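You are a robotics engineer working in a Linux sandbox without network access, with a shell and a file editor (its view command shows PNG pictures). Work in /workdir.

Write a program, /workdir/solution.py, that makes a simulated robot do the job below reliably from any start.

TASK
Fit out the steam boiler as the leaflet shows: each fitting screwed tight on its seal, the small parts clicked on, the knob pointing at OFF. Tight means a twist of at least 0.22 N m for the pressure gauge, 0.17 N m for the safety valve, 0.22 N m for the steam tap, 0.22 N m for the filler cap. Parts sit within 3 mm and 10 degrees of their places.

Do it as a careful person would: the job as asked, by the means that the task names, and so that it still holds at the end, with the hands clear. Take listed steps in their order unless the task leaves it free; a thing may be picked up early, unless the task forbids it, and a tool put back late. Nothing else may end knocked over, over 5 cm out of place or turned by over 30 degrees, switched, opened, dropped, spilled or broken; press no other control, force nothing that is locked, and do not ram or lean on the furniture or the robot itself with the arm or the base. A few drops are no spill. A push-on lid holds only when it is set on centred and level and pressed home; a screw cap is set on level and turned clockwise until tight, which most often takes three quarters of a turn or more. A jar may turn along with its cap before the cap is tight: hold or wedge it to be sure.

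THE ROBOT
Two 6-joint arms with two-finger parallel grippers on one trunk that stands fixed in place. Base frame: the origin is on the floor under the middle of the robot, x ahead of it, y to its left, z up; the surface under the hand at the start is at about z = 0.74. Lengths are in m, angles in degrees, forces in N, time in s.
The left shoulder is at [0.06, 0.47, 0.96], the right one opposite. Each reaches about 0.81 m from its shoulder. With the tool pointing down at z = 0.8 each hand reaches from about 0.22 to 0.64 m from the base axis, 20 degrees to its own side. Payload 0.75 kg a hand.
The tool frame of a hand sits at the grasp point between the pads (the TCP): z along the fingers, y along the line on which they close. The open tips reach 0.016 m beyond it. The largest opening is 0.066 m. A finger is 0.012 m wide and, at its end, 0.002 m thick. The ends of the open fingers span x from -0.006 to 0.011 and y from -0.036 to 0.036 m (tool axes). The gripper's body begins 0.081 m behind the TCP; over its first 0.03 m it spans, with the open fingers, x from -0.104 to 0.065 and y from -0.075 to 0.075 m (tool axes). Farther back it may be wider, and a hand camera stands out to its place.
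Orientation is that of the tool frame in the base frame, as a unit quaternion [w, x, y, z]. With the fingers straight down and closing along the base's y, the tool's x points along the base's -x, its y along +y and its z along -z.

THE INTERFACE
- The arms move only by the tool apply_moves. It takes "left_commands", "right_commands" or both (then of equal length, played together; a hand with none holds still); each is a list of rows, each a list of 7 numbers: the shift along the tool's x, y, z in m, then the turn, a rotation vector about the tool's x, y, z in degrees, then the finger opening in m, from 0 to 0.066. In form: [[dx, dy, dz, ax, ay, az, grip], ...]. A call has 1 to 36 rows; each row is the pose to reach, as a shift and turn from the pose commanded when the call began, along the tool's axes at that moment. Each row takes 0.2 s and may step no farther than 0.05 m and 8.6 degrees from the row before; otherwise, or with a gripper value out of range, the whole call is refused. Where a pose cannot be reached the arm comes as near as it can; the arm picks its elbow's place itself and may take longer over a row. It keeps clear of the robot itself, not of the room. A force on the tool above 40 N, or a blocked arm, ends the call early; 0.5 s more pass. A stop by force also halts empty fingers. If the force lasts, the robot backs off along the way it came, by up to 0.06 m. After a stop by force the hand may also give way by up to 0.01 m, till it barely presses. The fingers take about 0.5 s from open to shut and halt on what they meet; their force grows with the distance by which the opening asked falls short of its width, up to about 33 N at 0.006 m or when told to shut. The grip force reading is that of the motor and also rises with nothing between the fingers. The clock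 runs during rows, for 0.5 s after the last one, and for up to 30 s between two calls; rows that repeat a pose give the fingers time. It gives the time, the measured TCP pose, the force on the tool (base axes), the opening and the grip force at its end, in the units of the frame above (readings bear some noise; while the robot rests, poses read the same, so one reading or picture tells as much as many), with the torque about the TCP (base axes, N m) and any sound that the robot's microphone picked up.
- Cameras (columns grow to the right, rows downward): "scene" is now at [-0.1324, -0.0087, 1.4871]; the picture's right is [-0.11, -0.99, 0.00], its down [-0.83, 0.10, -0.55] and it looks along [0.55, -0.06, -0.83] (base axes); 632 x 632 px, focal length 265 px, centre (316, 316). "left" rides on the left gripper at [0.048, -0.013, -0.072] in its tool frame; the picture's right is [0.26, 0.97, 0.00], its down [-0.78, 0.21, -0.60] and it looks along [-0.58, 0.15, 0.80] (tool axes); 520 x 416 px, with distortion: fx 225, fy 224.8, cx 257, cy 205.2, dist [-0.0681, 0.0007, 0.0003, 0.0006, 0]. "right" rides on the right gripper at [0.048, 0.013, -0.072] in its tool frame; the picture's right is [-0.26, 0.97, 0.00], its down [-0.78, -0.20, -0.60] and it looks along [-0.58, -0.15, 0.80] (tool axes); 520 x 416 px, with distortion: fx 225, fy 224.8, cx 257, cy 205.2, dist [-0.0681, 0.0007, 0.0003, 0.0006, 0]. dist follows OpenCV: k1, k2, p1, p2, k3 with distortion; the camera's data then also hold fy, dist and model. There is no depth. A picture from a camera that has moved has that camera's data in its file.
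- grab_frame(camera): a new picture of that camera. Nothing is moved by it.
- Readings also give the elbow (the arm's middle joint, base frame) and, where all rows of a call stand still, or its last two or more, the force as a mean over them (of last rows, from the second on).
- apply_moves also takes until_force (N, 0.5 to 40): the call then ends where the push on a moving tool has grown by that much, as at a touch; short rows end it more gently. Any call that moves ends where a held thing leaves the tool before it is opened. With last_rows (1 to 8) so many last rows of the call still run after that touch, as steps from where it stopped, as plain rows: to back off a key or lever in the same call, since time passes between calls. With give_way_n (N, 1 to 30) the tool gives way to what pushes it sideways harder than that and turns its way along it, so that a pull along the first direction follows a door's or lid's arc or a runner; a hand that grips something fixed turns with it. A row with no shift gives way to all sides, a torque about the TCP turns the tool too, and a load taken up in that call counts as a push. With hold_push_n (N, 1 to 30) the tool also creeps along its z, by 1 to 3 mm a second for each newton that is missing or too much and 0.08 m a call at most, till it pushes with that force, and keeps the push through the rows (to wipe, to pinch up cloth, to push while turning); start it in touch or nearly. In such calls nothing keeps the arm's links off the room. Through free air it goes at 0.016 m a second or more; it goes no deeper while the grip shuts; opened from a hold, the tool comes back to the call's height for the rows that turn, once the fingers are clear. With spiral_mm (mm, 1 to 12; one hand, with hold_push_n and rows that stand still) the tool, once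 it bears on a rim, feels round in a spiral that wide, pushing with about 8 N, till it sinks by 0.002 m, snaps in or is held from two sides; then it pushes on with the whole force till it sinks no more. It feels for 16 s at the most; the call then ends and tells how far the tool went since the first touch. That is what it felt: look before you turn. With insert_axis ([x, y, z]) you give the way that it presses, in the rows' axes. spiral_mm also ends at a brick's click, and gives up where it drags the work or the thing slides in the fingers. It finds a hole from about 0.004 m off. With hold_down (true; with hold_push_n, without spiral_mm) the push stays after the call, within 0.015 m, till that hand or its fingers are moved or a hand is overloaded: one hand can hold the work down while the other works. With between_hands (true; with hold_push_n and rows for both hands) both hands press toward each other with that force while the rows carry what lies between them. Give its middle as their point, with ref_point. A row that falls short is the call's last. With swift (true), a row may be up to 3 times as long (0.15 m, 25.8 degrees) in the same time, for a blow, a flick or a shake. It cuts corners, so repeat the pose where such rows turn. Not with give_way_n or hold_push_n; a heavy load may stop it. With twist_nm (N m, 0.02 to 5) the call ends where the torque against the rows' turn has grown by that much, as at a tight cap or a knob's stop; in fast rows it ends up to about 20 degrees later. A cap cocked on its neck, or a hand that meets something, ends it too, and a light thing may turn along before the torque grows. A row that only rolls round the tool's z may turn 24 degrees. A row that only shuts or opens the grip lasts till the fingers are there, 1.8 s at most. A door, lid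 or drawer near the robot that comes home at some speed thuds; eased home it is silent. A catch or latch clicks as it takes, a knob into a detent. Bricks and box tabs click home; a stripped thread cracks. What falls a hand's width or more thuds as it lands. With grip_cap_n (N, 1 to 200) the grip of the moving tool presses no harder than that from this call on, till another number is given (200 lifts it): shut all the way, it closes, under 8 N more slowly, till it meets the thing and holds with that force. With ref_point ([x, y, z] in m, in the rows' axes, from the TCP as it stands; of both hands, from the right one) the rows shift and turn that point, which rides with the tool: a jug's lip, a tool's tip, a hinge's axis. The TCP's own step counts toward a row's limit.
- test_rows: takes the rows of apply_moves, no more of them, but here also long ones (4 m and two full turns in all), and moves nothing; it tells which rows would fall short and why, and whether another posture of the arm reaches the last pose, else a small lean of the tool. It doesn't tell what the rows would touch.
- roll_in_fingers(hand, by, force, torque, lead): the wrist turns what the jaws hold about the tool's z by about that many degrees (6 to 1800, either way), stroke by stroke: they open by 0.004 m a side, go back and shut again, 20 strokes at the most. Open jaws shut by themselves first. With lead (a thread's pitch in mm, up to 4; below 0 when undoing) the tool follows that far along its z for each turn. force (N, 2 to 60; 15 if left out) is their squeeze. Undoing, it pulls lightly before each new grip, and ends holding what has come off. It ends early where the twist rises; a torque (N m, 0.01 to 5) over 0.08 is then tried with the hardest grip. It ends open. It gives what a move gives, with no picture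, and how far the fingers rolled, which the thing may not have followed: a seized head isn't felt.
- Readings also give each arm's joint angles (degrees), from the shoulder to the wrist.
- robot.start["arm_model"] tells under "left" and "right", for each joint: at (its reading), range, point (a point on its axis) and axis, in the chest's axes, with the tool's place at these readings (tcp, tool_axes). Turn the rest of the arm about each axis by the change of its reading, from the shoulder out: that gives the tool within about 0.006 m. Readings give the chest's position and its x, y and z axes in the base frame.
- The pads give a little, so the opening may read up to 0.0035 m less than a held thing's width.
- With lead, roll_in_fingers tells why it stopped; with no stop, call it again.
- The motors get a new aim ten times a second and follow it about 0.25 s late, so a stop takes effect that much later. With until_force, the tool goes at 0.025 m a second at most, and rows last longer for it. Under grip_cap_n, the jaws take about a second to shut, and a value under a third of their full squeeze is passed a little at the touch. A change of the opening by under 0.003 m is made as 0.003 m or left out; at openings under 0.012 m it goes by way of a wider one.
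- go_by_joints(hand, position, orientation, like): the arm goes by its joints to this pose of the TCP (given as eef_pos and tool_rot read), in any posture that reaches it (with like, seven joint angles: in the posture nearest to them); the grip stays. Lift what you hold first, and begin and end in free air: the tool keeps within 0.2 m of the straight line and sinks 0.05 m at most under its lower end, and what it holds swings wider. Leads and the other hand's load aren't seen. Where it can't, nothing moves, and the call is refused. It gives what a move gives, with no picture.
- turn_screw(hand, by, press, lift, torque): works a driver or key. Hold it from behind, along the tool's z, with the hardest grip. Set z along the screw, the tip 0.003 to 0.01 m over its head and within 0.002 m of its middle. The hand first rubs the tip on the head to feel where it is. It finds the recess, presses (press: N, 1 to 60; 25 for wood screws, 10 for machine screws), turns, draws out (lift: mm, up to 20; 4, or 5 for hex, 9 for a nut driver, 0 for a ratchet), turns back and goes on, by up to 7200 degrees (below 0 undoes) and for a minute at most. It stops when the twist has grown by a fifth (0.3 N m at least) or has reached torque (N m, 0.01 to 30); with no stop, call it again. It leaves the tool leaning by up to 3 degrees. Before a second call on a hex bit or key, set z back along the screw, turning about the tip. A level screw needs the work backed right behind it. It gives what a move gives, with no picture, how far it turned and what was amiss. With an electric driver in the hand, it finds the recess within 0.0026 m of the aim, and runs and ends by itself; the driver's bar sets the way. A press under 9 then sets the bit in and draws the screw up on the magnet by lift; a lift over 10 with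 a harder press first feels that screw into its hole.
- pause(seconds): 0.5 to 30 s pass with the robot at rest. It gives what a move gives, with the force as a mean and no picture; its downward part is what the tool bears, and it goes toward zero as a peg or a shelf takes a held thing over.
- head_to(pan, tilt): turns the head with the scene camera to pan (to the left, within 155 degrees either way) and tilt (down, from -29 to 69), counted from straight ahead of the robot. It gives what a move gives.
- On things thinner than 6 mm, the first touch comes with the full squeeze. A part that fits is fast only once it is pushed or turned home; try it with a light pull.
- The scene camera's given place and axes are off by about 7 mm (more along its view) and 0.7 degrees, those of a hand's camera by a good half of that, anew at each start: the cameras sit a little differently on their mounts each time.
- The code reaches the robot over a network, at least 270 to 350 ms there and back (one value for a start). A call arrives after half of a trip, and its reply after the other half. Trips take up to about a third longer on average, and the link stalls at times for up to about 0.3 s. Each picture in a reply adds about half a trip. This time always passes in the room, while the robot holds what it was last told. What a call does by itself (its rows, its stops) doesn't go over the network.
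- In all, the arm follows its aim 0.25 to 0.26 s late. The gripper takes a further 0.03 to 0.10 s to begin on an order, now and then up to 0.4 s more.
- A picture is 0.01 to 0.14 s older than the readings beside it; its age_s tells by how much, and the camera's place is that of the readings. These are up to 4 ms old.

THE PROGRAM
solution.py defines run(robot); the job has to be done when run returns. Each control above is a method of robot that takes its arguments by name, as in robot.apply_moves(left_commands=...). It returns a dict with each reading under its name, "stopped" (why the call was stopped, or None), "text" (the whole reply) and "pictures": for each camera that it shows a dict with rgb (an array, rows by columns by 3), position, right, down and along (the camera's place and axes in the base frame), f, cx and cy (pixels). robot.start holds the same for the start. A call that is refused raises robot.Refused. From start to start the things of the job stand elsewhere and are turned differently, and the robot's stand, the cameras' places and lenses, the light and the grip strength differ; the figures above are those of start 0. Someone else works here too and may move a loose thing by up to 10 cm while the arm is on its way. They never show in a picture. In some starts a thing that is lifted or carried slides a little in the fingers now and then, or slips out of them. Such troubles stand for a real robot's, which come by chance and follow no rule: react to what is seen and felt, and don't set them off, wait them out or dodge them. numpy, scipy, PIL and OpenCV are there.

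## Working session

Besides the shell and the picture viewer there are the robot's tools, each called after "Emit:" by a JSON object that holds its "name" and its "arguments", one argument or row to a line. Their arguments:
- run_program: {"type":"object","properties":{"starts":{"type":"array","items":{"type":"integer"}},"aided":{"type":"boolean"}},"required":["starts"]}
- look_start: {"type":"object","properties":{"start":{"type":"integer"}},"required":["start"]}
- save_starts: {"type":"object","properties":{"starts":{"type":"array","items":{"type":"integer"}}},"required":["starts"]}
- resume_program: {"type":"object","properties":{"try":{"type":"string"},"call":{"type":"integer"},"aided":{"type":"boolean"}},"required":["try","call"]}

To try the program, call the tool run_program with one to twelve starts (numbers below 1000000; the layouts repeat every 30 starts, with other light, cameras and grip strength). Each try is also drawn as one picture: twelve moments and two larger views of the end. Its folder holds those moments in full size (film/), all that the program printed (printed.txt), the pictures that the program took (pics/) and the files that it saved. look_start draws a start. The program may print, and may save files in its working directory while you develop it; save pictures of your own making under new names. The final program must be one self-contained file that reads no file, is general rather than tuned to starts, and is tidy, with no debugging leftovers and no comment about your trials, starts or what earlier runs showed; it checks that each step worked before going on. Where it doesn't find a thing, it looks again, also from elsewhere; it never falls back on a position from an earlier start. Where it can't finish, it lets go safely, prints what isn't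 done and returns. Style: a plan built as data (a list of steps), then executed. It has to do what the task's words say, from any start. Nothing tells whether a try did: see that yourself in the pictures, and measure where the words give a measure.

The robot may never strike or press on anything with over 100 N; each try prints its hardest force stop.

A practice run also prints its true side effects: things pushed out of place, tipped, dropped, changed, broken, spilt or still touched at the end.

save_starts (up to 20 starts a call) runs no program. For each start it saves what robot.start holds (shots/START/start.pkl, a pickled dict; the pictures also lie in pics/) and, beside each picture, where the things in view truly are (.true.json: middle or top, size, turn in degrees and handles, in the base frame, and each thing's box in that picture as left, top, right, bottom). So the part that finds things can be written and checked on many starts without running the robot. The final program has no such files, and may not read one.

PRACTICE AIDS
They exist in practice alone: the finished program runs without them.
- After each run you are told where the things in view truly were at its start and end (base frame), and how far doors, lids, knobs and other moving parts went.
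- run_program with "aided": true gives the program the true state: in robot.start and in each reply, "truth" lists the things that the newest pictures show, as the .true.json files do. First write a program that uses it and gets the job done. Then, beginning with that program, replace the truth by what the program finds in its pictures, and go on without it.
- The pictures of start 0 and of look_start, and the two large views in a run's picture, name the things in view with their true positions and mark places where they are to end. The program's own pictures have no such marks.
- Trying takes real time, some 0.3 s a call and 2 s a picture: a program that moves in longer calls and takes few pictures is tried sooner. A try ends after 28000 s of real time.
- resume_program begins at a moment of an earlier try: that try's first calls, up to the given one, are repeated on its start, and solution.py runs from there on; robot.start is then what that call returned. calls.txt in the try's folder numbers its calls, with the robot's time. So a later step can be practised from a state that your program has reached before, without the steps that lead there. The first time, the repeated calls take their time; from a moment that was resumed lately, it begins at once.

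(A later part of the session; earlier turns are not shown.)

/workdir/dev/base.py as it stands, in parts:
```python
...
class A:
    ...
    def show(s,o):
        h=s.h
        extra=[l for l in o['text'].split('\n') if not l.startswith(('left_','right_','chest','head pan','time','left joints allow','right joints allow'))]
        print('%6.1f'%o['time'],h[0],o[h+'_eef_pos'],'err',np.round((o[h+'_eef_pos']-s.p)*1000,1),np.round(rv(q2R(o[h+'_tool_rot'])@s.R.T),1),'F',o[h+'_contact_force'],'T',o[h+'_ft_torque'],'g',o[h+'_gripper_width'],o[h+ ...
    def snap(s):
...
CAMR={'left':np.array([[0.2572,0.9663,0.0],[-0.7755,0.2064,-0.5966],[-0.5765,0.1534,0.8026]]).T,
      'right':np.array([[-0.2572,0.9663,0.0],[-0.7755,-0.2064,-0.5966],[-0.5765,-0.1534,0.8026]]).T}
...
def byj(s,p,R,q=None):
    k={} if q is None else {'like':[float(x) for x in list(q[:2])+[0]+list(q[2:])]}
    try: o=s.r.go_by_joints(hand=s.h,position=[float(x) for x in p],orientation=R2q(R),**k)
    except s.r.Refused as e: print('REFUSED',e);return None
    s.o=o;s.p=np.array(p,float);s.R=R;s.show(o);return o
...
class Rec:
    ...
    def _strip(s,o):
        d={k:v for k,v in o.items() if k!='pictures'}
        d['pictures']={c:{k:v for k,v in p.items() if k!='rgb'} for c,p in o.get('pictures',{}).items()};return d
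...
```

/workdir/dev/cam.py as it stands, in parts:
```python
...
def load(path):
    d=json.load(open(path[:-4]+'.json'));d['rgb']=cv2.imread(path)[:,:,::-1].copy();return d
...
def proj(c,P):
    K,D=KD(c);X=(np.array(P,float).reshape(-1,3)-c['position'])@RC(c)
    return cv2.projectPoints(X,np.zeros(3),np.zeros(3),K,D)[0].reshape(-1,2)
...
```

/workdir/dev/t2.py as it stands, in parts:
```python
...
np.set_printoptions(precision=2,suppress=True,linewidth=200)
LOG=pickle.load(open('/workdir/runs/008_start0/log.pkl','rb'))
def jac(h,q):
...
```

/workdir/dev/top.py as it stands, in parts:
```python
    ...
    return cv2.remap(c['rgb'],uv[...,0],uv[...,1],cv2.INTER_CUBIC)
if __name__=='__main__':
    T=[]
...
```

View /workdir/dev/m.png

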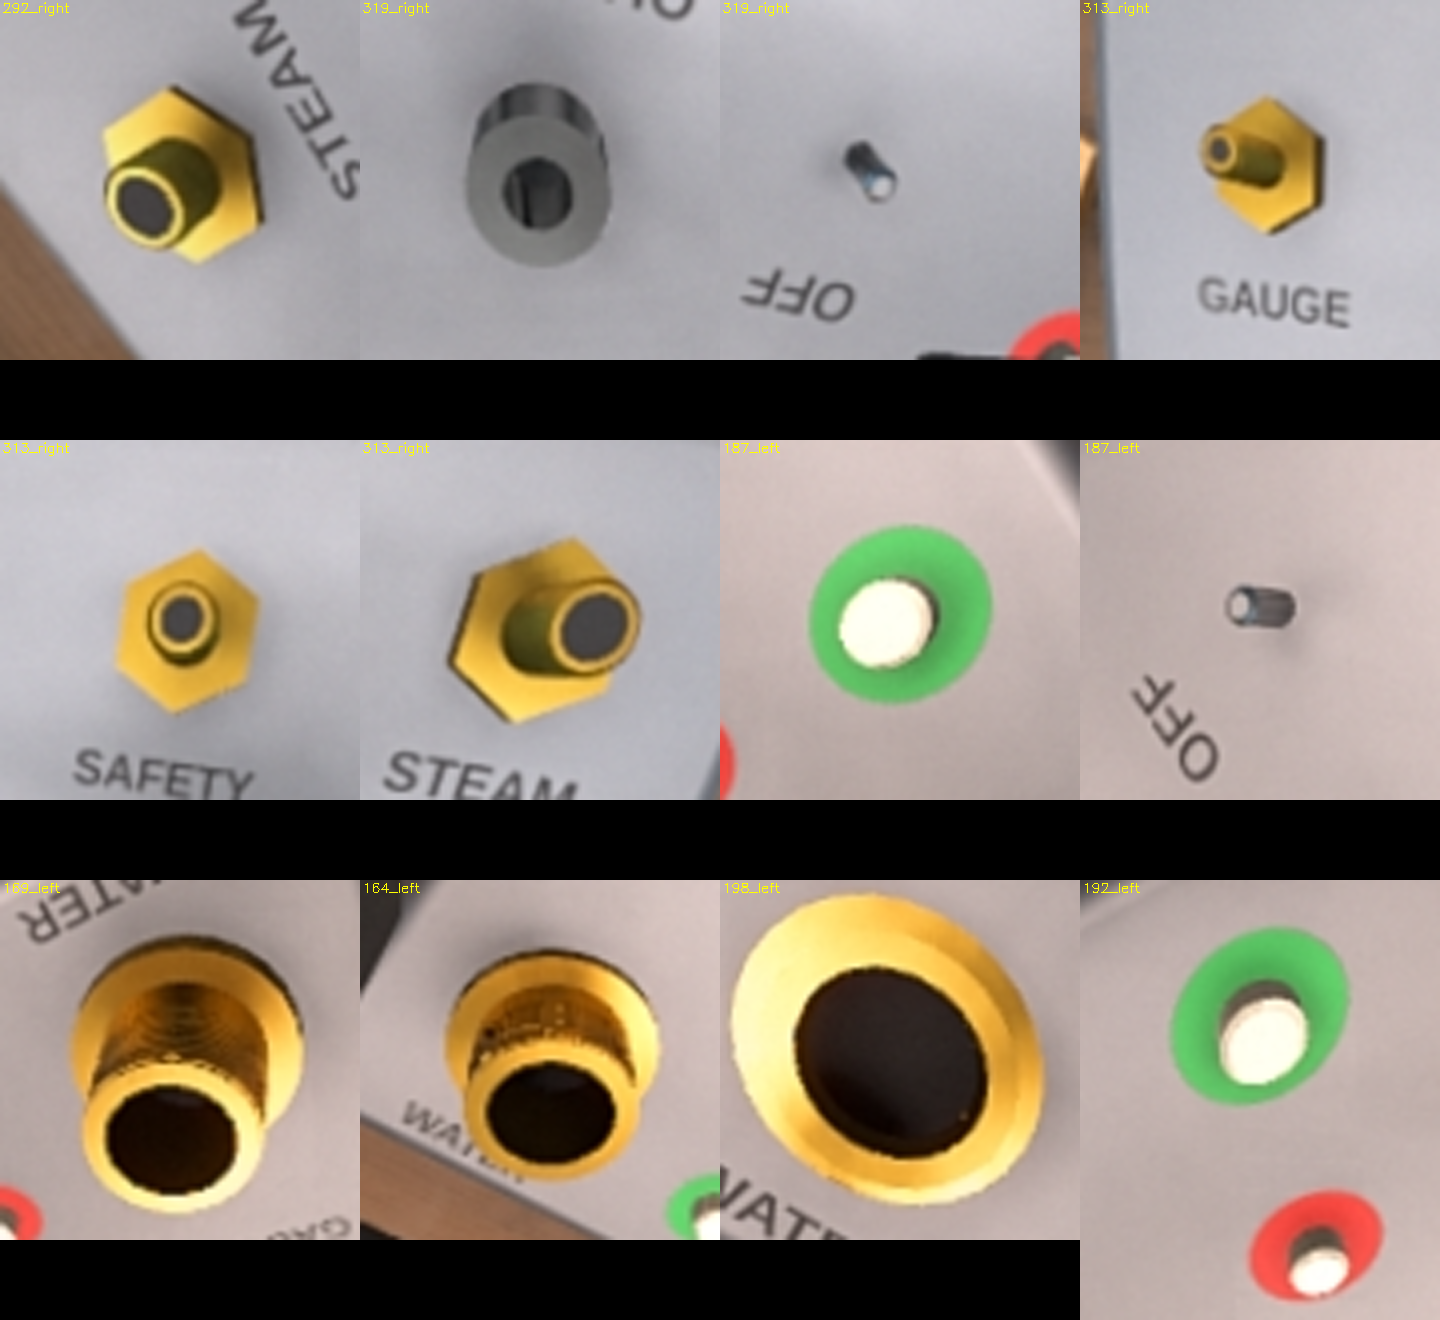

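```bash
cd /workdir; mkdir -p src; cat > src/a_geometry.py <<'E'
import numpy as np
import cv2
from scipy.spatial.transform import Rotation

# ---------------------------------------------------------------------------- rigid geometry
# Poses are 4x4 matrices, lengths are in metres and angles in degrees.

MM = 0.001
UP = np.array([0.0, 0.0, 1.0])
norm = np.linalg.norm


def unit(v):
    return np.asarray(v, float) / np.maximum(norm(v, axis=-1, keepdims=True), 1e-12)


def turn(vector):
    return cv2.Rodrigues(np.radians(np.asarray(vector, float)))[0]


def turn_of(R):
    return Rotation.from_matrix(R).as_rotvec(degrees=True)


def pose(p=(0, 0, 0), R=None):
    T = np.eye(4)
    T[:3, 3] = p
    if R is not None:
        T[:3, :3] = R
    return T


def rot(x=0.0, y=0.0, z=0.0):
    return pose(R=turn([x, y, z]))


def shift(x=0.0, y=0.0, z=0.0):
    return pose([x, y, z])


def inverse(T):
    return pose(-T[:3, :3].T @ T[:3, 3], T[:3, :3].T)


def apply(T, points):
    return np.asarray(points) @ T[:3, :3].T + T[:3, 3]


def nudge(T, x, centre=None):
    """T shifted by x[:3] and turned by x[3:] about a centre, all in the outer frame."""
    centre = T[:3, 3] if centre is None else centre
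    R = turn(x[3:6])
    return pose(centre + R @ (T[:3, 3] - centre) + x[:3], R @ T[:3, :3])


def gap(A, B):
    """The nudge that takes pose B to pose A."""
    return np.r_[A[:3, 3] - B[:3, 3], turn_of(A[:3, :3] @ B[:3, :3].T)]


def wrap(angle, period=360.0):
    return (angle + period / 2) % period - period / 2


def heading(v):
    return np.degrees(np.arctan2(v[1], v[0]))


def angle_between(a, b):
    return np.degrees(np.arccos(np.clip(unit(a) @ unit(b), -1, 1)))


class Solid:
    """A convex body lofted through rings of corner points, of one material."""

    def __init__(self, rings, material):
        a = np.asarray(rings, float)
        b = np.roll(a, -1, 1)
        k, n = a.shape[:2]
        self.material, self.corners = material, a.reshape(-1, 3)
        self.centre = self.corners.mean(0)
        self.radius = norm(self.corners - self.centre, axis=1).max()
        caps = [np.cross(a[i], b[i]).sum(0) for i in (0, -1)]
        normals = unit(np.vstack([np.cross(b[1:] - a[:-1], a[1:] - b[:-1]).reshape(-1, 3), caps]))
        on_face = np.vstack([((a[1:] + b[:-1]) / 2).reshape(-1, 3), a[0, 0], a[-1, 0]])
        self.normals = normals * np.sign(((on_face - self.centre) * normals).sum(1))[:, None]
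        self.offsets = (self.normals * on_face).sum(1)
        sides = np.arange((k - 1) * n).reshape(k - 1, n)
        bands = np.vstack([np.full(n, sides.size), sides, np.full(n, sides.size + 1)])
        self.start = np.vstack([a.reshape(-1, 3), a[:-1].reshape(-1, 3)])
        self.end = np.vstack([b.reshape(-1, 3), a[1:].reshape(-1, 3)])
        self.faces = np.c_[np.r_[bands[:-1].ravel(), sides.ravel()],
                           np.r_[bands[1:].ravel(), np.roll(sides, 1, 1).ravel()]]

    def hit(self, eye, rays):
        """Distance along each unit ray to this solid, infinite where the ray misses it."""
        distance = np.full(len(rays), np.inf)
        to_centre = self.centre - eye
        near = np.flatnonzero(to_centre @ to_centre - np.maximum(rays @ to_centre, 0) ** 2 < self.radius ** 2) \
            if norm(to_centre) > self.radius else np.arange(len(rays))
        if len(near):
            slope = rays[near] @ self.normals.T + 1e-12
            t = (self.offsets - self.normals @ eye) / slope
            enter = np.where(slope < 0, t, -np.inf).max(1)
            leave = np.where(slope > 0, t, np.inf).min(1)
            distance[near] = np.where((enter < leave) & (enter > 0), enter, np.inf)
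        return distance

    def outline(self, eye):
        """Indices of the edges that bound this solid as seen from the eye."""
        front = self.normals @ eye > self.offsets
        return np.flatnonzero(front[self.faces[:, 0]] != front[self.faces[:, 1]])


def lathe(material, profile, at=(0, 0), sides=28, phase=0.0, frame=None):
    """A turned solid from (radius, height) pairs in mm; with few sides, a prism."""
    angles = np.radians(phase + np.arange(sides) * 360 / sides)
    grow = 1.004 if sides > 16 else 1.0
    rings = np.array([np.c_[at[0] + r * grow * np.cos(angles), at[1] + r * grow * np.sin(angles),
                            np.full(sides, z)] for r, z in profile]) * MM
    return Solid(rings if frame is None else apply(frame, rings), material)


def drum(material, radius, low, high, **placing):
    return lathe(material, [(radius, low), (radius, high)], **placing)


def block(material, x, y, z):
    """A box from its spans in mm."""
    return Solid(np.array([[(x[0], y[0], h), (x[1], y[0], h), (x[1], y[1], h), (x[0], y[1], h)]
                           for h in z]) * MM, material)
E
cat > dev/vis0.py <<'E'
import sys,json,pickle,glob
sys.path.insert(0,'/workdir/src');sys.path.insert(0,'/workdir/dev')
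from a_geometry import *
np.set_printoptions(precision=3,suppress=True,linewidth=200)
def ramp(v,a,b): return np.clip((v-a)/(b-a),0,1)
class View:
    def __init__(s,c):
        s.rgb=c['rgb'].astype(np.float32)/255;s.h,s.w=s.rgb.shape[:2]
        s.f=np.array([c['f'],c.get('fy',c['f'])]);s.c=np.array([c['cx'],c['cy']]);s.D=np.array(c.get('dist',np.zeros(5)),float)
        R=np.array([c['right'],c['down'],c['along']],float).T;u,_,v=np.linalg.svd(R);s.read=pose(c['position'],u@v);s.T=s.read.copy()
        s._m={};s.wb=np.ones(3,np.float32)
        r,g,b=s.rgb.transpose(2,0,1);s.F=np.dstack([(r+g+b)/3,(r-g)*1.0,((r+g)/2-b)*1.0])
    def project(s,X):
        z=np.maximum(X[...,2],1e-3);x=X[...,0]/z;y=X[...,1]/z;r2=np.minimum(x*x+y*y,3.6);k1,k2,p1,p2,_=s.D
        k=1+r2*(k1+k2*r2)
        return np.stack([x*k+2*p1*x*y+p2*(r2+2*x*x),y*k+p1*(r2+2*y*y)+2*p2*x*y],-1)*s.f+s.c
    def rays(s,uv):
        n=(np.asarray(uv,float)-s.c)/s.f;x=n.copy()
        for _ in range(12): x+=n-(s.project(np.concatenate([x,np.ones(x.shape[:-1]+(1,))],-1))-s.c)/s.f
        return unit(np.concatenate([x,np.ones(x.shape[:-1]+(1,))],-1))
    def mat(s,m):
        if m not in s._m:
            r,g,b=(cv2.GaussianBlur(s.rgb,(0,0),0.7)*s.wb).transpose(2,0,1);mx=np.maximum(np.maximum(r,g),b);mn=np.minimum(np.minimum(r,g),b);e=mx+0.06
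            s._m[m]={'red':lambda:ramp((r-g-np.maximum(g-b,0))/e,0.18,0.4),'green':lambda:ramp((g-np.maximum(r,b))/e,0.05,0.22),
              'blue':lambda:ramp((b-r)/e,0.2,0.4),'brass':lambda:ramp((g-b-0.5*np.abs(r-g))/e,0.17,0.33),
              'grey':lambda:ramp((mx-mn)/e,0.3,0.15)*ramp(mx,0.2,0.3),'black':lambda:ramp(mx,0.35,0.2),'white':lambda:ramp(mn,0.7,0.9),
              'wood':lambda:ramp((r-b)/e,0.15,0.3)*ramp(r,0.65,0.85)}.get(m,lambda:0*r)().astype(np.float32)
        return s._m[m]
def look(img,uv,inter=cv2.INTER_LINEAR):
    uv=uv.astype(np.float32);sh=uv.shape[:-1];u=uv.reshape(-1,sh[-1],2) if len(sh)>1 else uv[None]
    o=cv2.remap(img,u,None,inter,borderMode=cv2.BORDER_REPLICATE);return o.reshape(sh+img.shape[2:])
def cast(bodies,rays):
    """bodies: list of (solids, T cam<-body). returns depth, flat solid idx"""
    best=np.full(len(rays),np.inf);idx=np.full(len(rays),-1);k=0
    for solids,T in bodies:
        eye=inverse(T)[:3,3];d=rays@T[:3,:3]
        for so in solids:
            t=so.hit(eye,d);m=t<best;best[m]=t[m];idx[m]=k;k+=1
    return best,idx
def contour(v,bodies,active,step=3.0,creases=False):
    flat=[so for s,_ in bodies for so in s];mats=np.array([so.material for so in flat]+['none'])
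    rec=[];k=-1
    for bi,(solids,T) in enumerate(bodies):
        eye=inverse(T)[:3,3]
        for si,so in enumerate(solids):
            k+=1
            if bi not in active: continue
            e=so.outline(eye);cr=np.zeros(len(e),bool)
            if creases:
                fr=so.normals@eye>so.offsets;n0,n1=so.normals[so.faces[:,0]],so.normals[so.faces[:,1]]
                e2=np.flatnonzero(fr[so.faces[:,0]]&fr[so.faces[:,1]]&((n0*n1).sum(1)<0.3));e=np.r_[e,e2];cr=np.r_[cr,np.ones(len(e2),bool)]
            if not len(e): continue
            A,B=apply(T,so.start[e]),apply(T,so.end[e])
            L=norm(np.cross(unit(A),unit(B)),axis=1)*v.f[0]/step;cum=np.cumsum(L);t=np.arange(0.5,cum[-1],1.0)
            j=np.searchsorted(cum,t);fr_=1-(cum[j]-t)/L[j]
            P=so.start[e[j]]+fr_[:,None]*(so.end[e[j]]-so.start[e[j]]);X=apply(T,P)
            n=so.normals[so.faces[e[j]]].sum(1)@T[:3,:3].T
            rec.append((np.full(len(j),bi),np.full(len(j),si),np.full(len(j),k),e[j],fr_,P,X,unit(B-A)[j],n,cr[j]))
    if not rec: return None
    C=dict(zip('body solid flat edge frac P X tan out crease'.split(),[np.concatenate(c) for c in zip(*rec)]))
    X=C['X'];uv=v.project(X);keep=(X[:,2]>0.01)&(uv>4).all(1)&(uv<[v.w-5,v.h-5]).all(1)&((X[:,:2]**2).sum(1)<3.4*X[:,2]**2)
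    C={k:a[keep] for k,a in C.items()};X=C['X'];uv=uv[keep]
    side=unit(np.cross(X,C['tan']));side*=np.sign((side*C['out']).sum(1)+1e-12)[:,None]
    t=unit(v.project(X+1e-4*C['tan'])-uv);n=np.c_[t[:,1],-t[:,0]];n*=np.sign(((v.project(X+1e-4*side)-uv)*n).sum(1))[:,None]
    d=norm(X,axis=1);r=X/d[:,None]
    dep,idx=cast(bodies,unit(np.vstack([r-side*0.3/v.f[0],r+side*1.5/v.f[0],r+side*0.3/v.f[0],r-side*1.5/v.f[0]])));dep=dep.reshape(4,-1);idx=idx.reshape(4,-1)
    C.update(uv=uv,n=n,inner=mats[C['flat']],outer=mats[idx[1]])
    keep=(idx[0]==C['flat'])&(mats[idx[3]]==C['inner'])&(dep[2]>d-0.0015)&(dep[1]>d-0.006)&(idx[1]==idx[2])&((C['inner']!=C['outer'])|C['crease'])
    return {k:a[keep] for k,a in C.items()}
def edges(v,uv,n,reach):
    off=np.arange(-reach-1,reach+1.01,0.5);t=np.c_[n[:,1],-n[:,0]]
    pr=sum(look(v.F,uv[:,None]+off[None,:,None]*n[:,None]+k*t[:,None],cv2.INTER_CUBIC) for k in(-0.8,0,0.8))/3
    g=norm(pr[:,2:]-pr[:,:-2],axis=2);off=off[1:-1]
    pk=(g[:,1:-1]>=g[:,:-2])&(g[:,1:-1]>g[:,2:])
    sc=np.where(pk,g[:,1:-1]/(g[:,1:-1]+0.1)*np.exp(-0.5*(off[1:-1]/(0.8*reach))**2),0);j=sc.argmax(1)+1;i=np.arange(len(j))
    a,b,c=g[i,j-1],g[i,j],g[i,j+1]
    d=off[j]+0.5*np.clip(0.5*(a-c)/(a-2*b+c-1e-9),-1,1)
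    w=np.where(sc.max(1)>0,b**2/(b**2+0.04**2),0)
    return d,w
def coarse(v,C,proj,sig,rng,rounds=((8,1500),(5,800),(3,800),(2,500),(1.5,500))):
    n=len(sig);x=np.zeros(n);cov=np.eye(n);uv0=proj(x)
    J=np.stack([(proj(np.eye(n)[i]*sig*0.1)-uv0)*10 for i in range(n)],-1)
    for d,N in rounds:
        Z=rng.multivariate_normal(x,cov,N);Z[0]=x;base=proj(x*sig)
        U=base+np.einsum('pij,nj->npi',J,Z-x);S=np.zeros(N)
        for key,sg in(('inner',1),('outer',-1)):
            for m in set(C[key]):
                k=C[key]==m
                if m=='none': continue
                M=cv2.GaussianBlur(v.mat(m),(0,0),d*0.6);wt=0.3 if m in('grey',) else 1
                S+=sg*wt*(look(M,U[:,k]-d*C['n'][k])-look(M,U[:,k]+d*C['n'][k])).sum(1)
        S=S/len(uv0)*60-0.5*(Z**2).sum(1)*0.3
        top=np.argsort(-S)[:max(12,N//40)];x=Z[top[:6]].mean(0);cov=np.cov(Z[top].T)*1.3+1e-4*np.eye(n)
    return x*sig,S.max()
def draw(v,C,scale=2,uv=None,w=None):
    im=cv2.resize((v.rgb[:,:,::-1]*255).astype(np.uint8),None,fx=scale,fy=scale,interpolation=cv2.INTER_CUBIC)
    uv=C['uv'] if uv is None else uv
    for i,p in enumerate(uv):
        col=(255,0,255) if w is None else ((255,255,0) if w[i]>0.4 else (255,0,255))
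        cv2.circle(im,tuple(np.round(((p+0.5)*scale-0.5)*8).astype(int)),8,col,-1,cv2.LINE_AA,3)
    return im
def fingers(h,g):
    out=[]
    for sg in(-1,1):
        w=g/2*1000
        out.append(Solid(np.array([[(x0,sg*(w-3),z),(x1,sg*(w-3),z),(x1,sg*(w+t),z),(x0,sg*(w+t),z)] for z,x0,x1,t in((-60,-28,33,32),(22,-8,12,10))])*MM,'finger'))
    return out
def loadrun(run):
    LOG=pickle.load(open(f'/workdir/runs/{run}/log.pkl','rb'));files={c:sorted(glob.glob(f'/workdir/runs/{run}/pics/*_{c}.png')) for c in('left','right','scene')};cnt={c:0 for c in files};out=[];last=None
    for i,(n,a,o) in enumerate(LOG):
        if 'left_eef_pos' in o: last=o
        for c,p in o.get('pictures',{}).items():
            f=files[c][cnt[c]];cnt[c]+=1;p=dict(p);p['rgb']=cv2.imread(f)[:,:,::-1].copy();v=View(p);v.cam=c;v.file=f;v.o=last;v.i=i;v.truth=o.get('truth');out.append(v)
    return LOG,out
E
cat > dev/boil.py <<'E'
from vis0 import *
P0=dict(hx=91,hy=146,gx=56,gy=102,sx=56,sy=0,tx=56,ty=-102,wx=-32,wy=102,rx=-12,ry=30,nx=-58,ny=30,kx=-35,ky=-37,ox=-35,oy=-108,
 gR=14,sR=15.5,tR=17,hexh=5,gr=4.8,sr=6.5,tr=8,gh=22,sh=22,th=22,gb=2.5,sb=4,tb=5,wR=27,wf=5,wr=19,wh=32,wb=13.5,rR=12,nR=14,rr=5,nr=6.5,lh=10,kr=3,kh=14,orr=9.5,oh=18,ob=4.5,ch=1.0)
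def boiler(p):
    S=[block('grey',(-p['hx'],p['hx']),(-p['hy'],p['hy']),(-98,0))];c=p['ch']
    for k in 'gst':
        at=(p[k+'x'],p[k+'y']);r=p[k+'r'];h=p[k+'h']
        S+=[drum('brass',p[k+'R'],0,p['hexh'],at=at,sides=6),lathe('brass',[(r,p['hexh']),(r,h-c),(r-c,h)],at=at),drum('bore',p[k+'b'],h,h+0.05,at=at)]
    at=(p['wx'],p['wy']);S+=[drum('brass',p['wR'],0,p['wf'],at=at,sides=40),lathe('brass',[(p['wr'],p['wf']),(p['wr'],p['wh']-c),(p['wr']-c,p['wh'])],at=at,sides=40),drum('black',p['wb'],p['wh'],p['wh']+.05,at=at)]
    for k,m in(('r','red'),('n','green')):
        at=(p[k+'x'],p[k+'y']);r=p[k+'r'];S+=[drum(m,p[k+'R'],0,0.3,at=at),lathe('white',[(r,0),(r,p['lh']-c),(r-c,p['lh'])],at=at)]
    S+=[lathe('steel',[(p['kr'],0),(p['kr'],p['kh']-c),(p['kr']-c,p['kh'])],at=(p['kx'],p['ky']))]
    at=(p['ox'],p['oy']);S+=[drum('steel',p['orr'],0,p['oh'],at=at),drum('bore',p['ob'],p['oh'],p['oh']+.05,at=at)]
    return S
CAMP={'left':np.array([0.048,-0.013,-0.072]),'right':np.array([0.048,0.013,-0.072])}
from base import CAMR
def mount(h):
    u,_,v=np.linalg.svd(CAMR[h]);return pose(CAMP[h],u@v)
def bodies(v,S,B): return [(S,inverse(v.T)@B),(fingers(v.cam,v.o[v.cam+'_gripper_width']),inverse(mount(v.cam)))]
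def fitcam(v,S,B,reaches,sig):
    T0=v.T.copy();x=np.zeros(6)
    for reach in reaches:
        C=contour(v,bodies(v,S,B),[0]);d,w=edges(v,C['uv'],C['n'],reach);tgt=C['uv']+d[:,None]*C['n']
        w=w*np.where(C['solid']==0,0.3,1)
        f=lambda x:((v.project(apply(inverse(nudge(T0,x))@B,C['P']))-tgt)*C['n']).sum(1)
        for it in range(4):
            r=f(x);J=np.stack([(f(x+np.eye(6)[i]*sig*1e-3)-r)*1e3 for i in range(6)],1);W=w/(1+(r/(0.25*reach))**2)**2/1.0**2
            x=x-sig*np.linalg.solve(J.T@(W[:,None]*J)+np.eye(6),J.T@(W*r)+x/sig)
        v.T=nudge(T0,x)
    r=f(x);return C,r,w
if __name__=='__main__':
    LOG,V=loadrun('008_start0');V=[v for v in V if v.i>0];S=boiler(P0);B=shift(0.444,0,0.838);rng=np.random.default_rng(0);ims=[]
    for v in V:
        v.wb=np.array([0.93,1,1.02] if v.cam=='left' else [1.03,1,0.96],np.float32)
        sig=np.array([.005,.005,.005,3,3,3])
        for rep in range(2):
            C=contour(v,bodies(v,S,B),[0],4);T0=v.T
            x,sc=coarse(v,C,lambda x:v.project(apply(inverse(nudge(T0,x))@B,C['P'])),sig*(1 if rep==0 else 0.5),rng);v.T=nudge(T0,x)
        C,r,w=fitcam(v,S,B,(5,4,3,3),sig)
        print(v.file[-13:],gap(v.T,v.read)*[1000,1000,1000,1,1,1],round(sc,1),len(r),np.round(np.mean((np.abs(r)<1)*w),2))
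        ims.append(cv2.resize(draw(v,C,1),None,fx=.75,fy=.75,interpolation=cv2.INTER_AREA))
    pickle.dump([v.T for v in V],open('/workdir/dev/T8.pkl','wb'))
    cv2.imwrite('/workdir/dev/m.png',np.vstack([np.hstack(ims[i:i+4]) for i in (0,4,22,26)]))
E
cd dev; time python3 boil.py
```

```text
/158_left.png [  5.526 -12.942  -4.447   2.378  -1.724  -2.028] 17.3 261 0.41
/164_left.png [22.878 -6.846 -9.36   1.066  0.934 -5.371] 26.9 305 0.41
/169_left.png [15.575  1.638  7.265  3.599  0.592 -4.511] 28.7 336 0.45
/175_left.png [ 5.985 -6.172 -3.631  2.558 -1.892 -2.011] 27.5 294 0.56
/180_left.png [ 7.459 -3.862 -9.408  0.774 -2.009 -2.24 ] 16.6 256 0.39
/187_left.png [ 5.98  -8.411 -5.21   2.404  0.097 -2.991] 29.6 351 0.52
/192_left.png [ 6.938 -8.835 -1.601  3.234 -0.85  -2.495] 26.3 364 0.49
/198_left.png [22.089 -6.074 -5.267  1.782  0.63  -4.572] 23.8 355 0.31
/203_left.png [11.227 -4.555  0.416  3.326  0.55  -4.851] 25.2 416 0.39
/209_left.png [29.254  2.351 -2.059  2.742  2.101 -6.426] 30.0 275 0.48
/214_left.png [ 6.795 -7.86  -8.596  1.274 -0.888 -3.682] 23.9 447 0.38
/221_left.png [20.405  1.386  1.23   2.789  0.982 -4.934] 23.1 272 0.37
/227_left.png [ -0.613 -10.385  -6.463   2.656  -2.723  -2.565] 14.2 310 0.38
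/234_left.png [  8.801 -10.516  -1.899   2.663  -1.118  -2.259] 21.6 288 0.45
/240_left.png [23.886  5.212  2.614  2.744  0.978 -5.647] 31.2 322 0.45
/245_left.png [  2.486 -15.276  -2.011   3.012  -2.078  -2.848] 27.7 320 0.51
/252_left.png [  3.167 -11.057  -5.567   2.816  -1.788  -2.49 ] 13.3 298 0.37
/257_left.png [  2.863 -10.664  -4.762   3.345  -0.62   -2.761] 15.5 275 0.4
/263_left.png [ 21.62   -2.647 -12.512   0.403   1.779  -4.47 ] 21.0 349 0.33
/268_left.png [ 3.195 -9.037 -6.419  3.078 -2.152 -2.535] 28.5 334 0.54
/273_left.png [ 0.093 -2.026 -9.69   1.903 -4.028 -2.307] 21.1 210 0.37
/279_left.png [18.577 -5.227 -0.156  3.489  2.188 -5.129] 29.1 425 0.38
286_right.png [  8.604 -11.553  -2.476   1.077   2.096  -2.664] 12.9 261 0.37
292_right.png [ 3.119 -6.741  3.222 -0.704  0.54  -3.254] 21.3 337 0.45
297_right.png [ 5.637 -6.361  5.774 -1.481  1.08  -3.354] 21.4 323 0.45
302_right.png [ 5.167 -6.286 -3.785  0.994  1.42  -3.528] 16.4 292 0.31
307_right.png [  8.716 -13.513  -0.734   0.298   1.626  -3.161] 12.7 264 0.37
313_right.png [ 4.894 -9.197  2.398 -0.035 -0.064 -3.502] 26.4 408 0.47
319_right.png [ 7.811 -3.166  0.919 -0.374  1.721 -2.795] 17.6 286 0.32
324_right.png [  2.57  -10.861  -1.592   0.792   1.399  -2.303] 20.3 300 0.47
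330_right.png [ 0.738 -7.024  0.602  0.668  1.659 -2.027] 25.9 243 0.52
335_right.png [-0.133 -7.947  4.649 -1.215  0.039 -3.369] 18.3 331 0.37
340_right.png [  4.483 -12.923  -3.592   1.135   0.956  -2.448] 18.4 314 0.42
347_right.png [ 3.383 -7.594  0.645  2.558  2.317 -5.211] 25.3 351 0.33
352_right.png [ 3.519 -6.115  5.477 -1.425  0.743 -3.509] 14.5 258 0.36
357_right.png [ 1.691 -5.087  1.214  0.874 -0.259 -6.597] 22.0 347 0.36
362_right.png [-0.289 -9.839  0.274  0.172  1.114 -2.498] 18.8 350 0.44
368_right.png [ 4.568 -7.061  1.214 -0.028  0.896 -2.866] 19.4 230 0.41
373_right.png [ 0.443 -2.214  0.768 -0.322 -0.702 -3.428] 21.8 292 0.47
378_right.png [ 3.022 -7.531  4.103 -1.059  0.097 -3.297] 22.3 347 0.45
383_right.png [  8.055 -11.574   1.25   -0.577   0.812  -3.535] 17.4 317 0.37
389_right.png [ 2.684 -9.111  0.195  0.383  1.722 -2.329] 20.9 311 0.48
394_right.png [ 2.799 -8.497  1.894 -0.295  0.794 -2.916] 18.4 369 0.46
399_right.png [14.859 -3.889  7.577  1.165  2.978 -5.298] 29.2 433 0.4
real	0m16.251s
user	0m15.811s
sys	0m0.785s
```

View /workdir/dev/m.png

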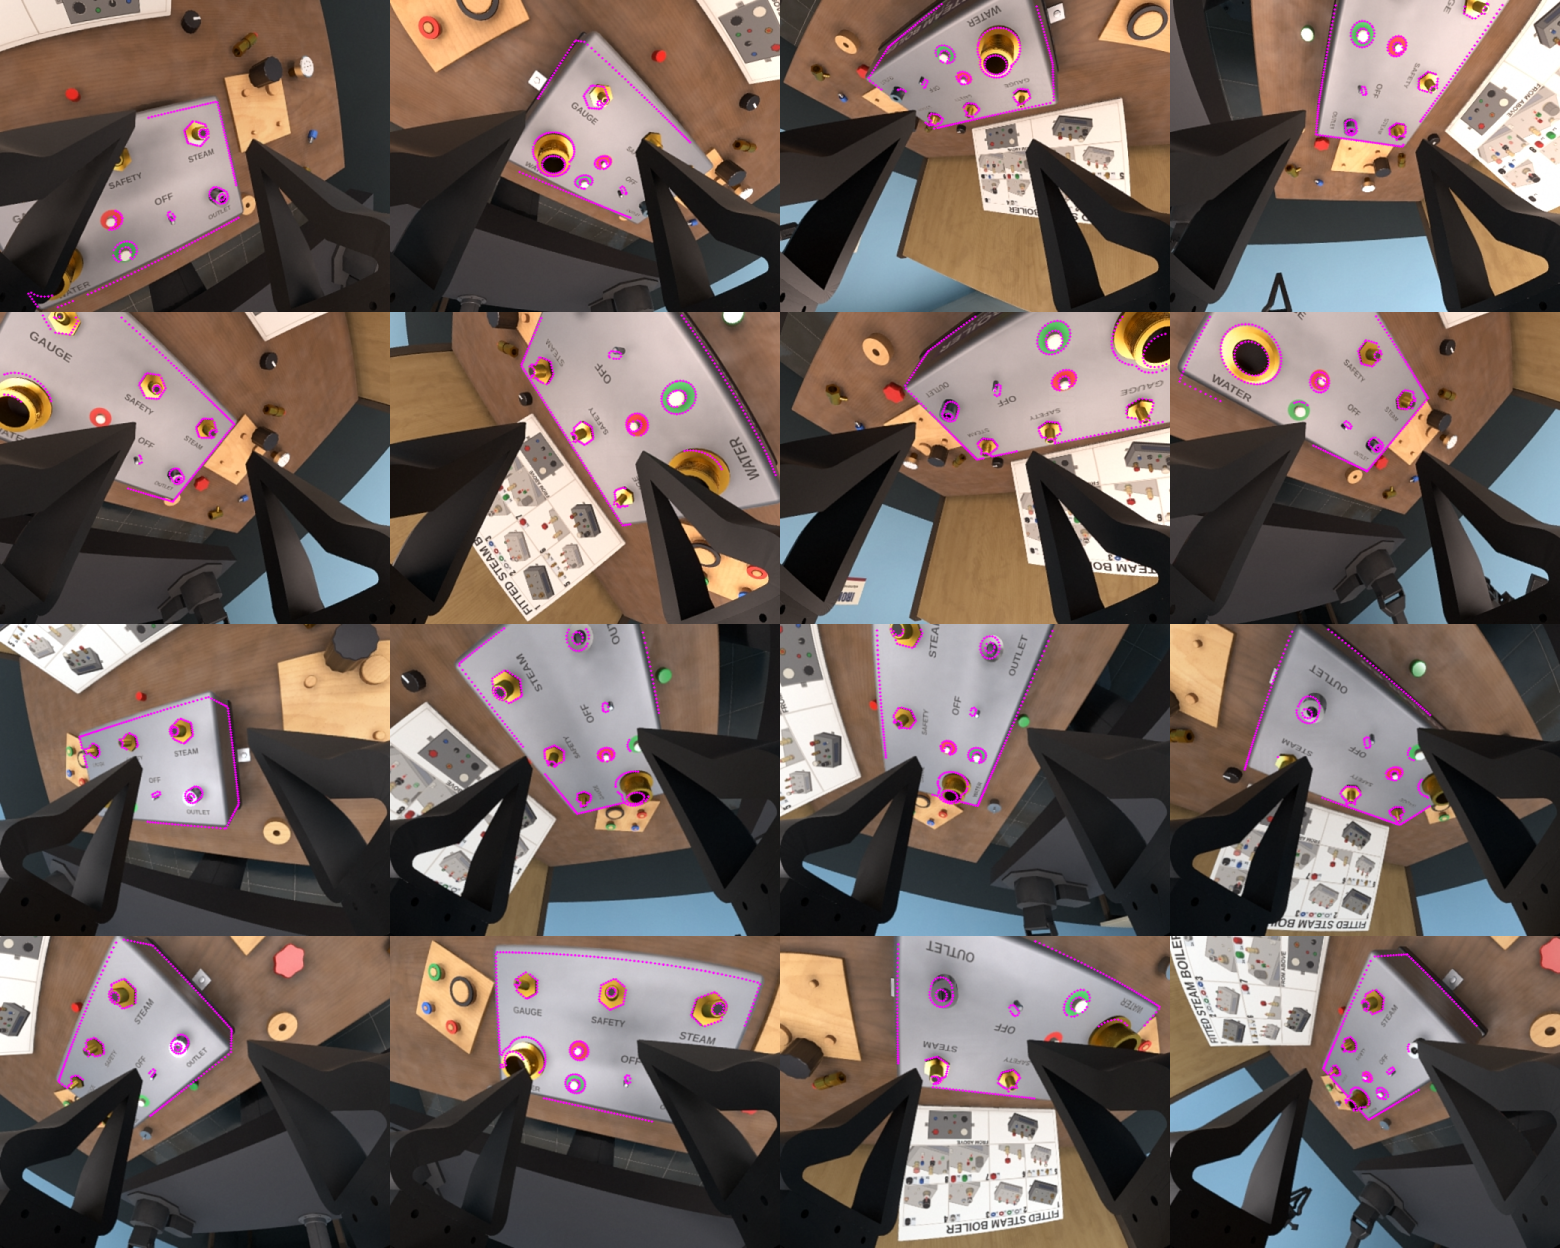

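```bash
cd /workdir/dev; cat > ba.py <<'E'
from vis0 import *
def pts(S,C,sel):
    P=np.zeros((sel.sum(),3));so=C['solid'][sel];e=C['edge'][sel];f=C['frac'][sel]
    for i in np.unique(so):
        m=so==i;P[m]=S[i].start[e[m]]+f[m,None]*(S[i].end[e[m]]-S[i].start[e[m]])
    return P
def bundle(V,scene,p,psig,reaches,camsig,extra=None,creases=False,wfun=None,step=3.0,verbose=True):
    """scene(p)->list of (solids,Tworld). per-view camera nudges free w/ prior about v.prior"""
    keys=list(psig);p0=dict(p)
    for reach in reaches:
        W=scene(p);dW=[scene({**p,k:p[k]+1e-3*psig[k]}) for k in keys];data=[]
        for v in V:
            bs=[(s,inverse(v.T)@T) for s,T in W]+(extra(v) if extra else [])
            C=contour(v,bs,getattr(v,'active',range(len(W))),step,creases)
            if C is None or len(C['P'])<8: continue
            d,w=edges(v,C['uv'],C['n'],reach)
            if wfun: w=w*wfun(C)
            def world(W):
                X=np.zeros((len(d),3))
                for b in np.unique(C['body']): m=C['body']==b;X[m]=apply(W[b][1],pts(W[b][0],C,m))
                return X
            X=world(W);f=lambda X,T:((v.project(apply(inverse(T),X))-C['uv'])*C['n']).sum(1);f0=f(X,v.T)
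            Jp=np.stack([(f(world(w_),v.T)-f0)*1e3 for w_ in dW],1);Jc=np.stack([(f(X,nudge(v.T,np.eye(6)[i]*camsig*1e-3))-f0)*1e3 for i in range(6)],1)
            data.append((v,C,f0-d,w,Jp,Jc))
        n=len(keys);x=np.zeros(n);xc=[np.zeros(6) for _ in data];z0=np.array([(p[k]-p0[k])/psig[k] for k in keys])
        for it in range(6):
            H=np.eye(n);g=z0.copy();tmp=[]
            for (v,C,r,w,Jp,Jc),c in zip(data,xc):
                rr=r+Jp@x+Jc@c;Wt=w/(1+(rr/(0.25*reach))**2)**2/0.8**2
                A=np.linalg.inv(Jc.T@(Wt[:,None]*Jc)+np.eye(6));Bm=Jp.T@(Wt[:,None]*Jc);gc=Jc.T@(Wt*r)+gap(v.T,getattr(v,'prior',v.read))/camsig
                H+=Jp.T@(Wt[:,None]*Jp)-Bm@A@Bm.T;g+=Jp.T@(Wt*r)-Bm@A@gc;tmp.append((A,Bm,gc))
            x=-np.linalg.solve(H,g);xc=[-A@(gc+Bm.T@x) for A,Bm,gc in tmp]
        for k,a in zip(keys,x): p[k]+=a*psig[k]
        R=[];WW=[]
        for (v,C,r,w,Jp,Jc),c in zip(data,xc): v.T=nudge(v.T,c*camsig);v.C=C;v.r=r+Jp@x+Jc@c;v.wt=w;R.append(v.r);WW.append(w)
        R=np.concatenate(R);WW=np.concatenate(WW)
        if verbose: print('reach',reach,'n',len(R),'med',np.median(np.abs(R[WW>0.3])).round(3),'inl',np.mean(np.abs(R[WW>0.3])<0.7).round(2),flush=True)
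    sd=np.sqrt(np.diag(np.linalg.inv(H)))
    print(', '.join('%s=%.2f'%(k,p[k])+('(%.1f)'%(s*psig[k]) if s*psig[k]>0.25 else '') for k,s in zip(keys,sd)))
    return p
E
cat > boil2.py <<'E'
from boil import *;from ba import *
import boil
def boiler2(p):
    S=boiler(p);b=p['bev'];ring=lambda i,z:[(-p['hx']+i+p['cx'],-p['hy']+i+p['cy'],z),(p['hx']-i+p['cx'],-p['hy']+i+p['cy'],z),(p['hx']-i+p['cx'],p['hy']-i+p['cy'],z),(-p['hx']+i+p['cx'],p['hy']-i+p['cy'],z)]
    S[0]=Solid(np.array([ring(0,-88),ring(0,-b),ring(b,0)])*MM,'grey');return S
if __name__=='__main__':
    LOG,V=loadrun('008_start0');V=[v for v in V if v.i>0]
    for v,T in zip(V,pickle.load(open('T8.pkl','rb'))): v.T=T;v.prior=T
    p={**P0,'bev':2,'cx':0,'cy':0,'hx':95,'hy':148};psig={k:3.0 for k in p if k not in('sx','sy')};psig['ch']=0.5;psig['bev']=1
    B=shift(0.444,0,0.838)
    p=bundle(V,lambda p:[(boiler2(p),B)],p,psig,(7,6,5,4,4,3,3,2.5,2,2),np.array([.005,.005,.005,2,2,2]),extra=lambda v:bodies(v,[],B)[1:])
    pickle.dump(([v.T for v in V],p),open('T8b.pkl','wb'))
    ims=[draw(v,v.C,2,w=(np.abs(v.r)<0.6)*v.wt)[:500,:] for v in (V[5],V[27])]
    cv2.imwrite('m.png',np.vstack(ims))
E
time python3 boil2.py
```

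```text
reach 7 n 14005 med 0.358 inl 0.71
reach 6 n 13373 med 0.279 inl 0.77
reach 5 n 13767 med 0.25 inl 0.82
reach 4 n 14162 med 0.229 inl 0.85
reach 4 n 14114 med 0.228 inl 0.86
reach 3 n 13826 med 0.208 inl 0.88
reach 3 n 14021 med 0.204 inl 0.88
reach 2.5 n 13997 med 0.196 inl 0.88
reach 2 n 14010 med 0.183 inl 0.88
reach 2 n 14019 med 0.181 inl 0.88
hx=94.60, hy=148.36(0.4), gx=56.02, gy=101.63, tx=55.92, ty=-101.39, wx=-37.03, wy=101.74, rx=-10.99, ry=30.47, nx=-57.56(0.3), ny=30.54, kx=-38.29(0.3), ky=-36.95, ox=-37.28, oy=-106.39(0.3), gR=13.78, sR=15.39, tR=17.13, hexh=4.45, gr=4.82, sr=6.47, tr=8.29, gh=22.94, sh=23.00, th=23.00, gb=2.22, sb=3.80, tb=5.47, wR=26.27, wf=4.63, wr=19.59, wh=31.22, wb=14.36, rR=12.00, nR=13.58, rr=4.74, nr=6.37, lh=8.97, kr=0.83, kh=13.54(0.6), orr=11.04, oh=20.31, ob=5.15, ch=0.75, bev=4.17, cx=4.23, cy=-0.24
real	0m12.460s
user	0m13.607s
sys	0m0.304s
```

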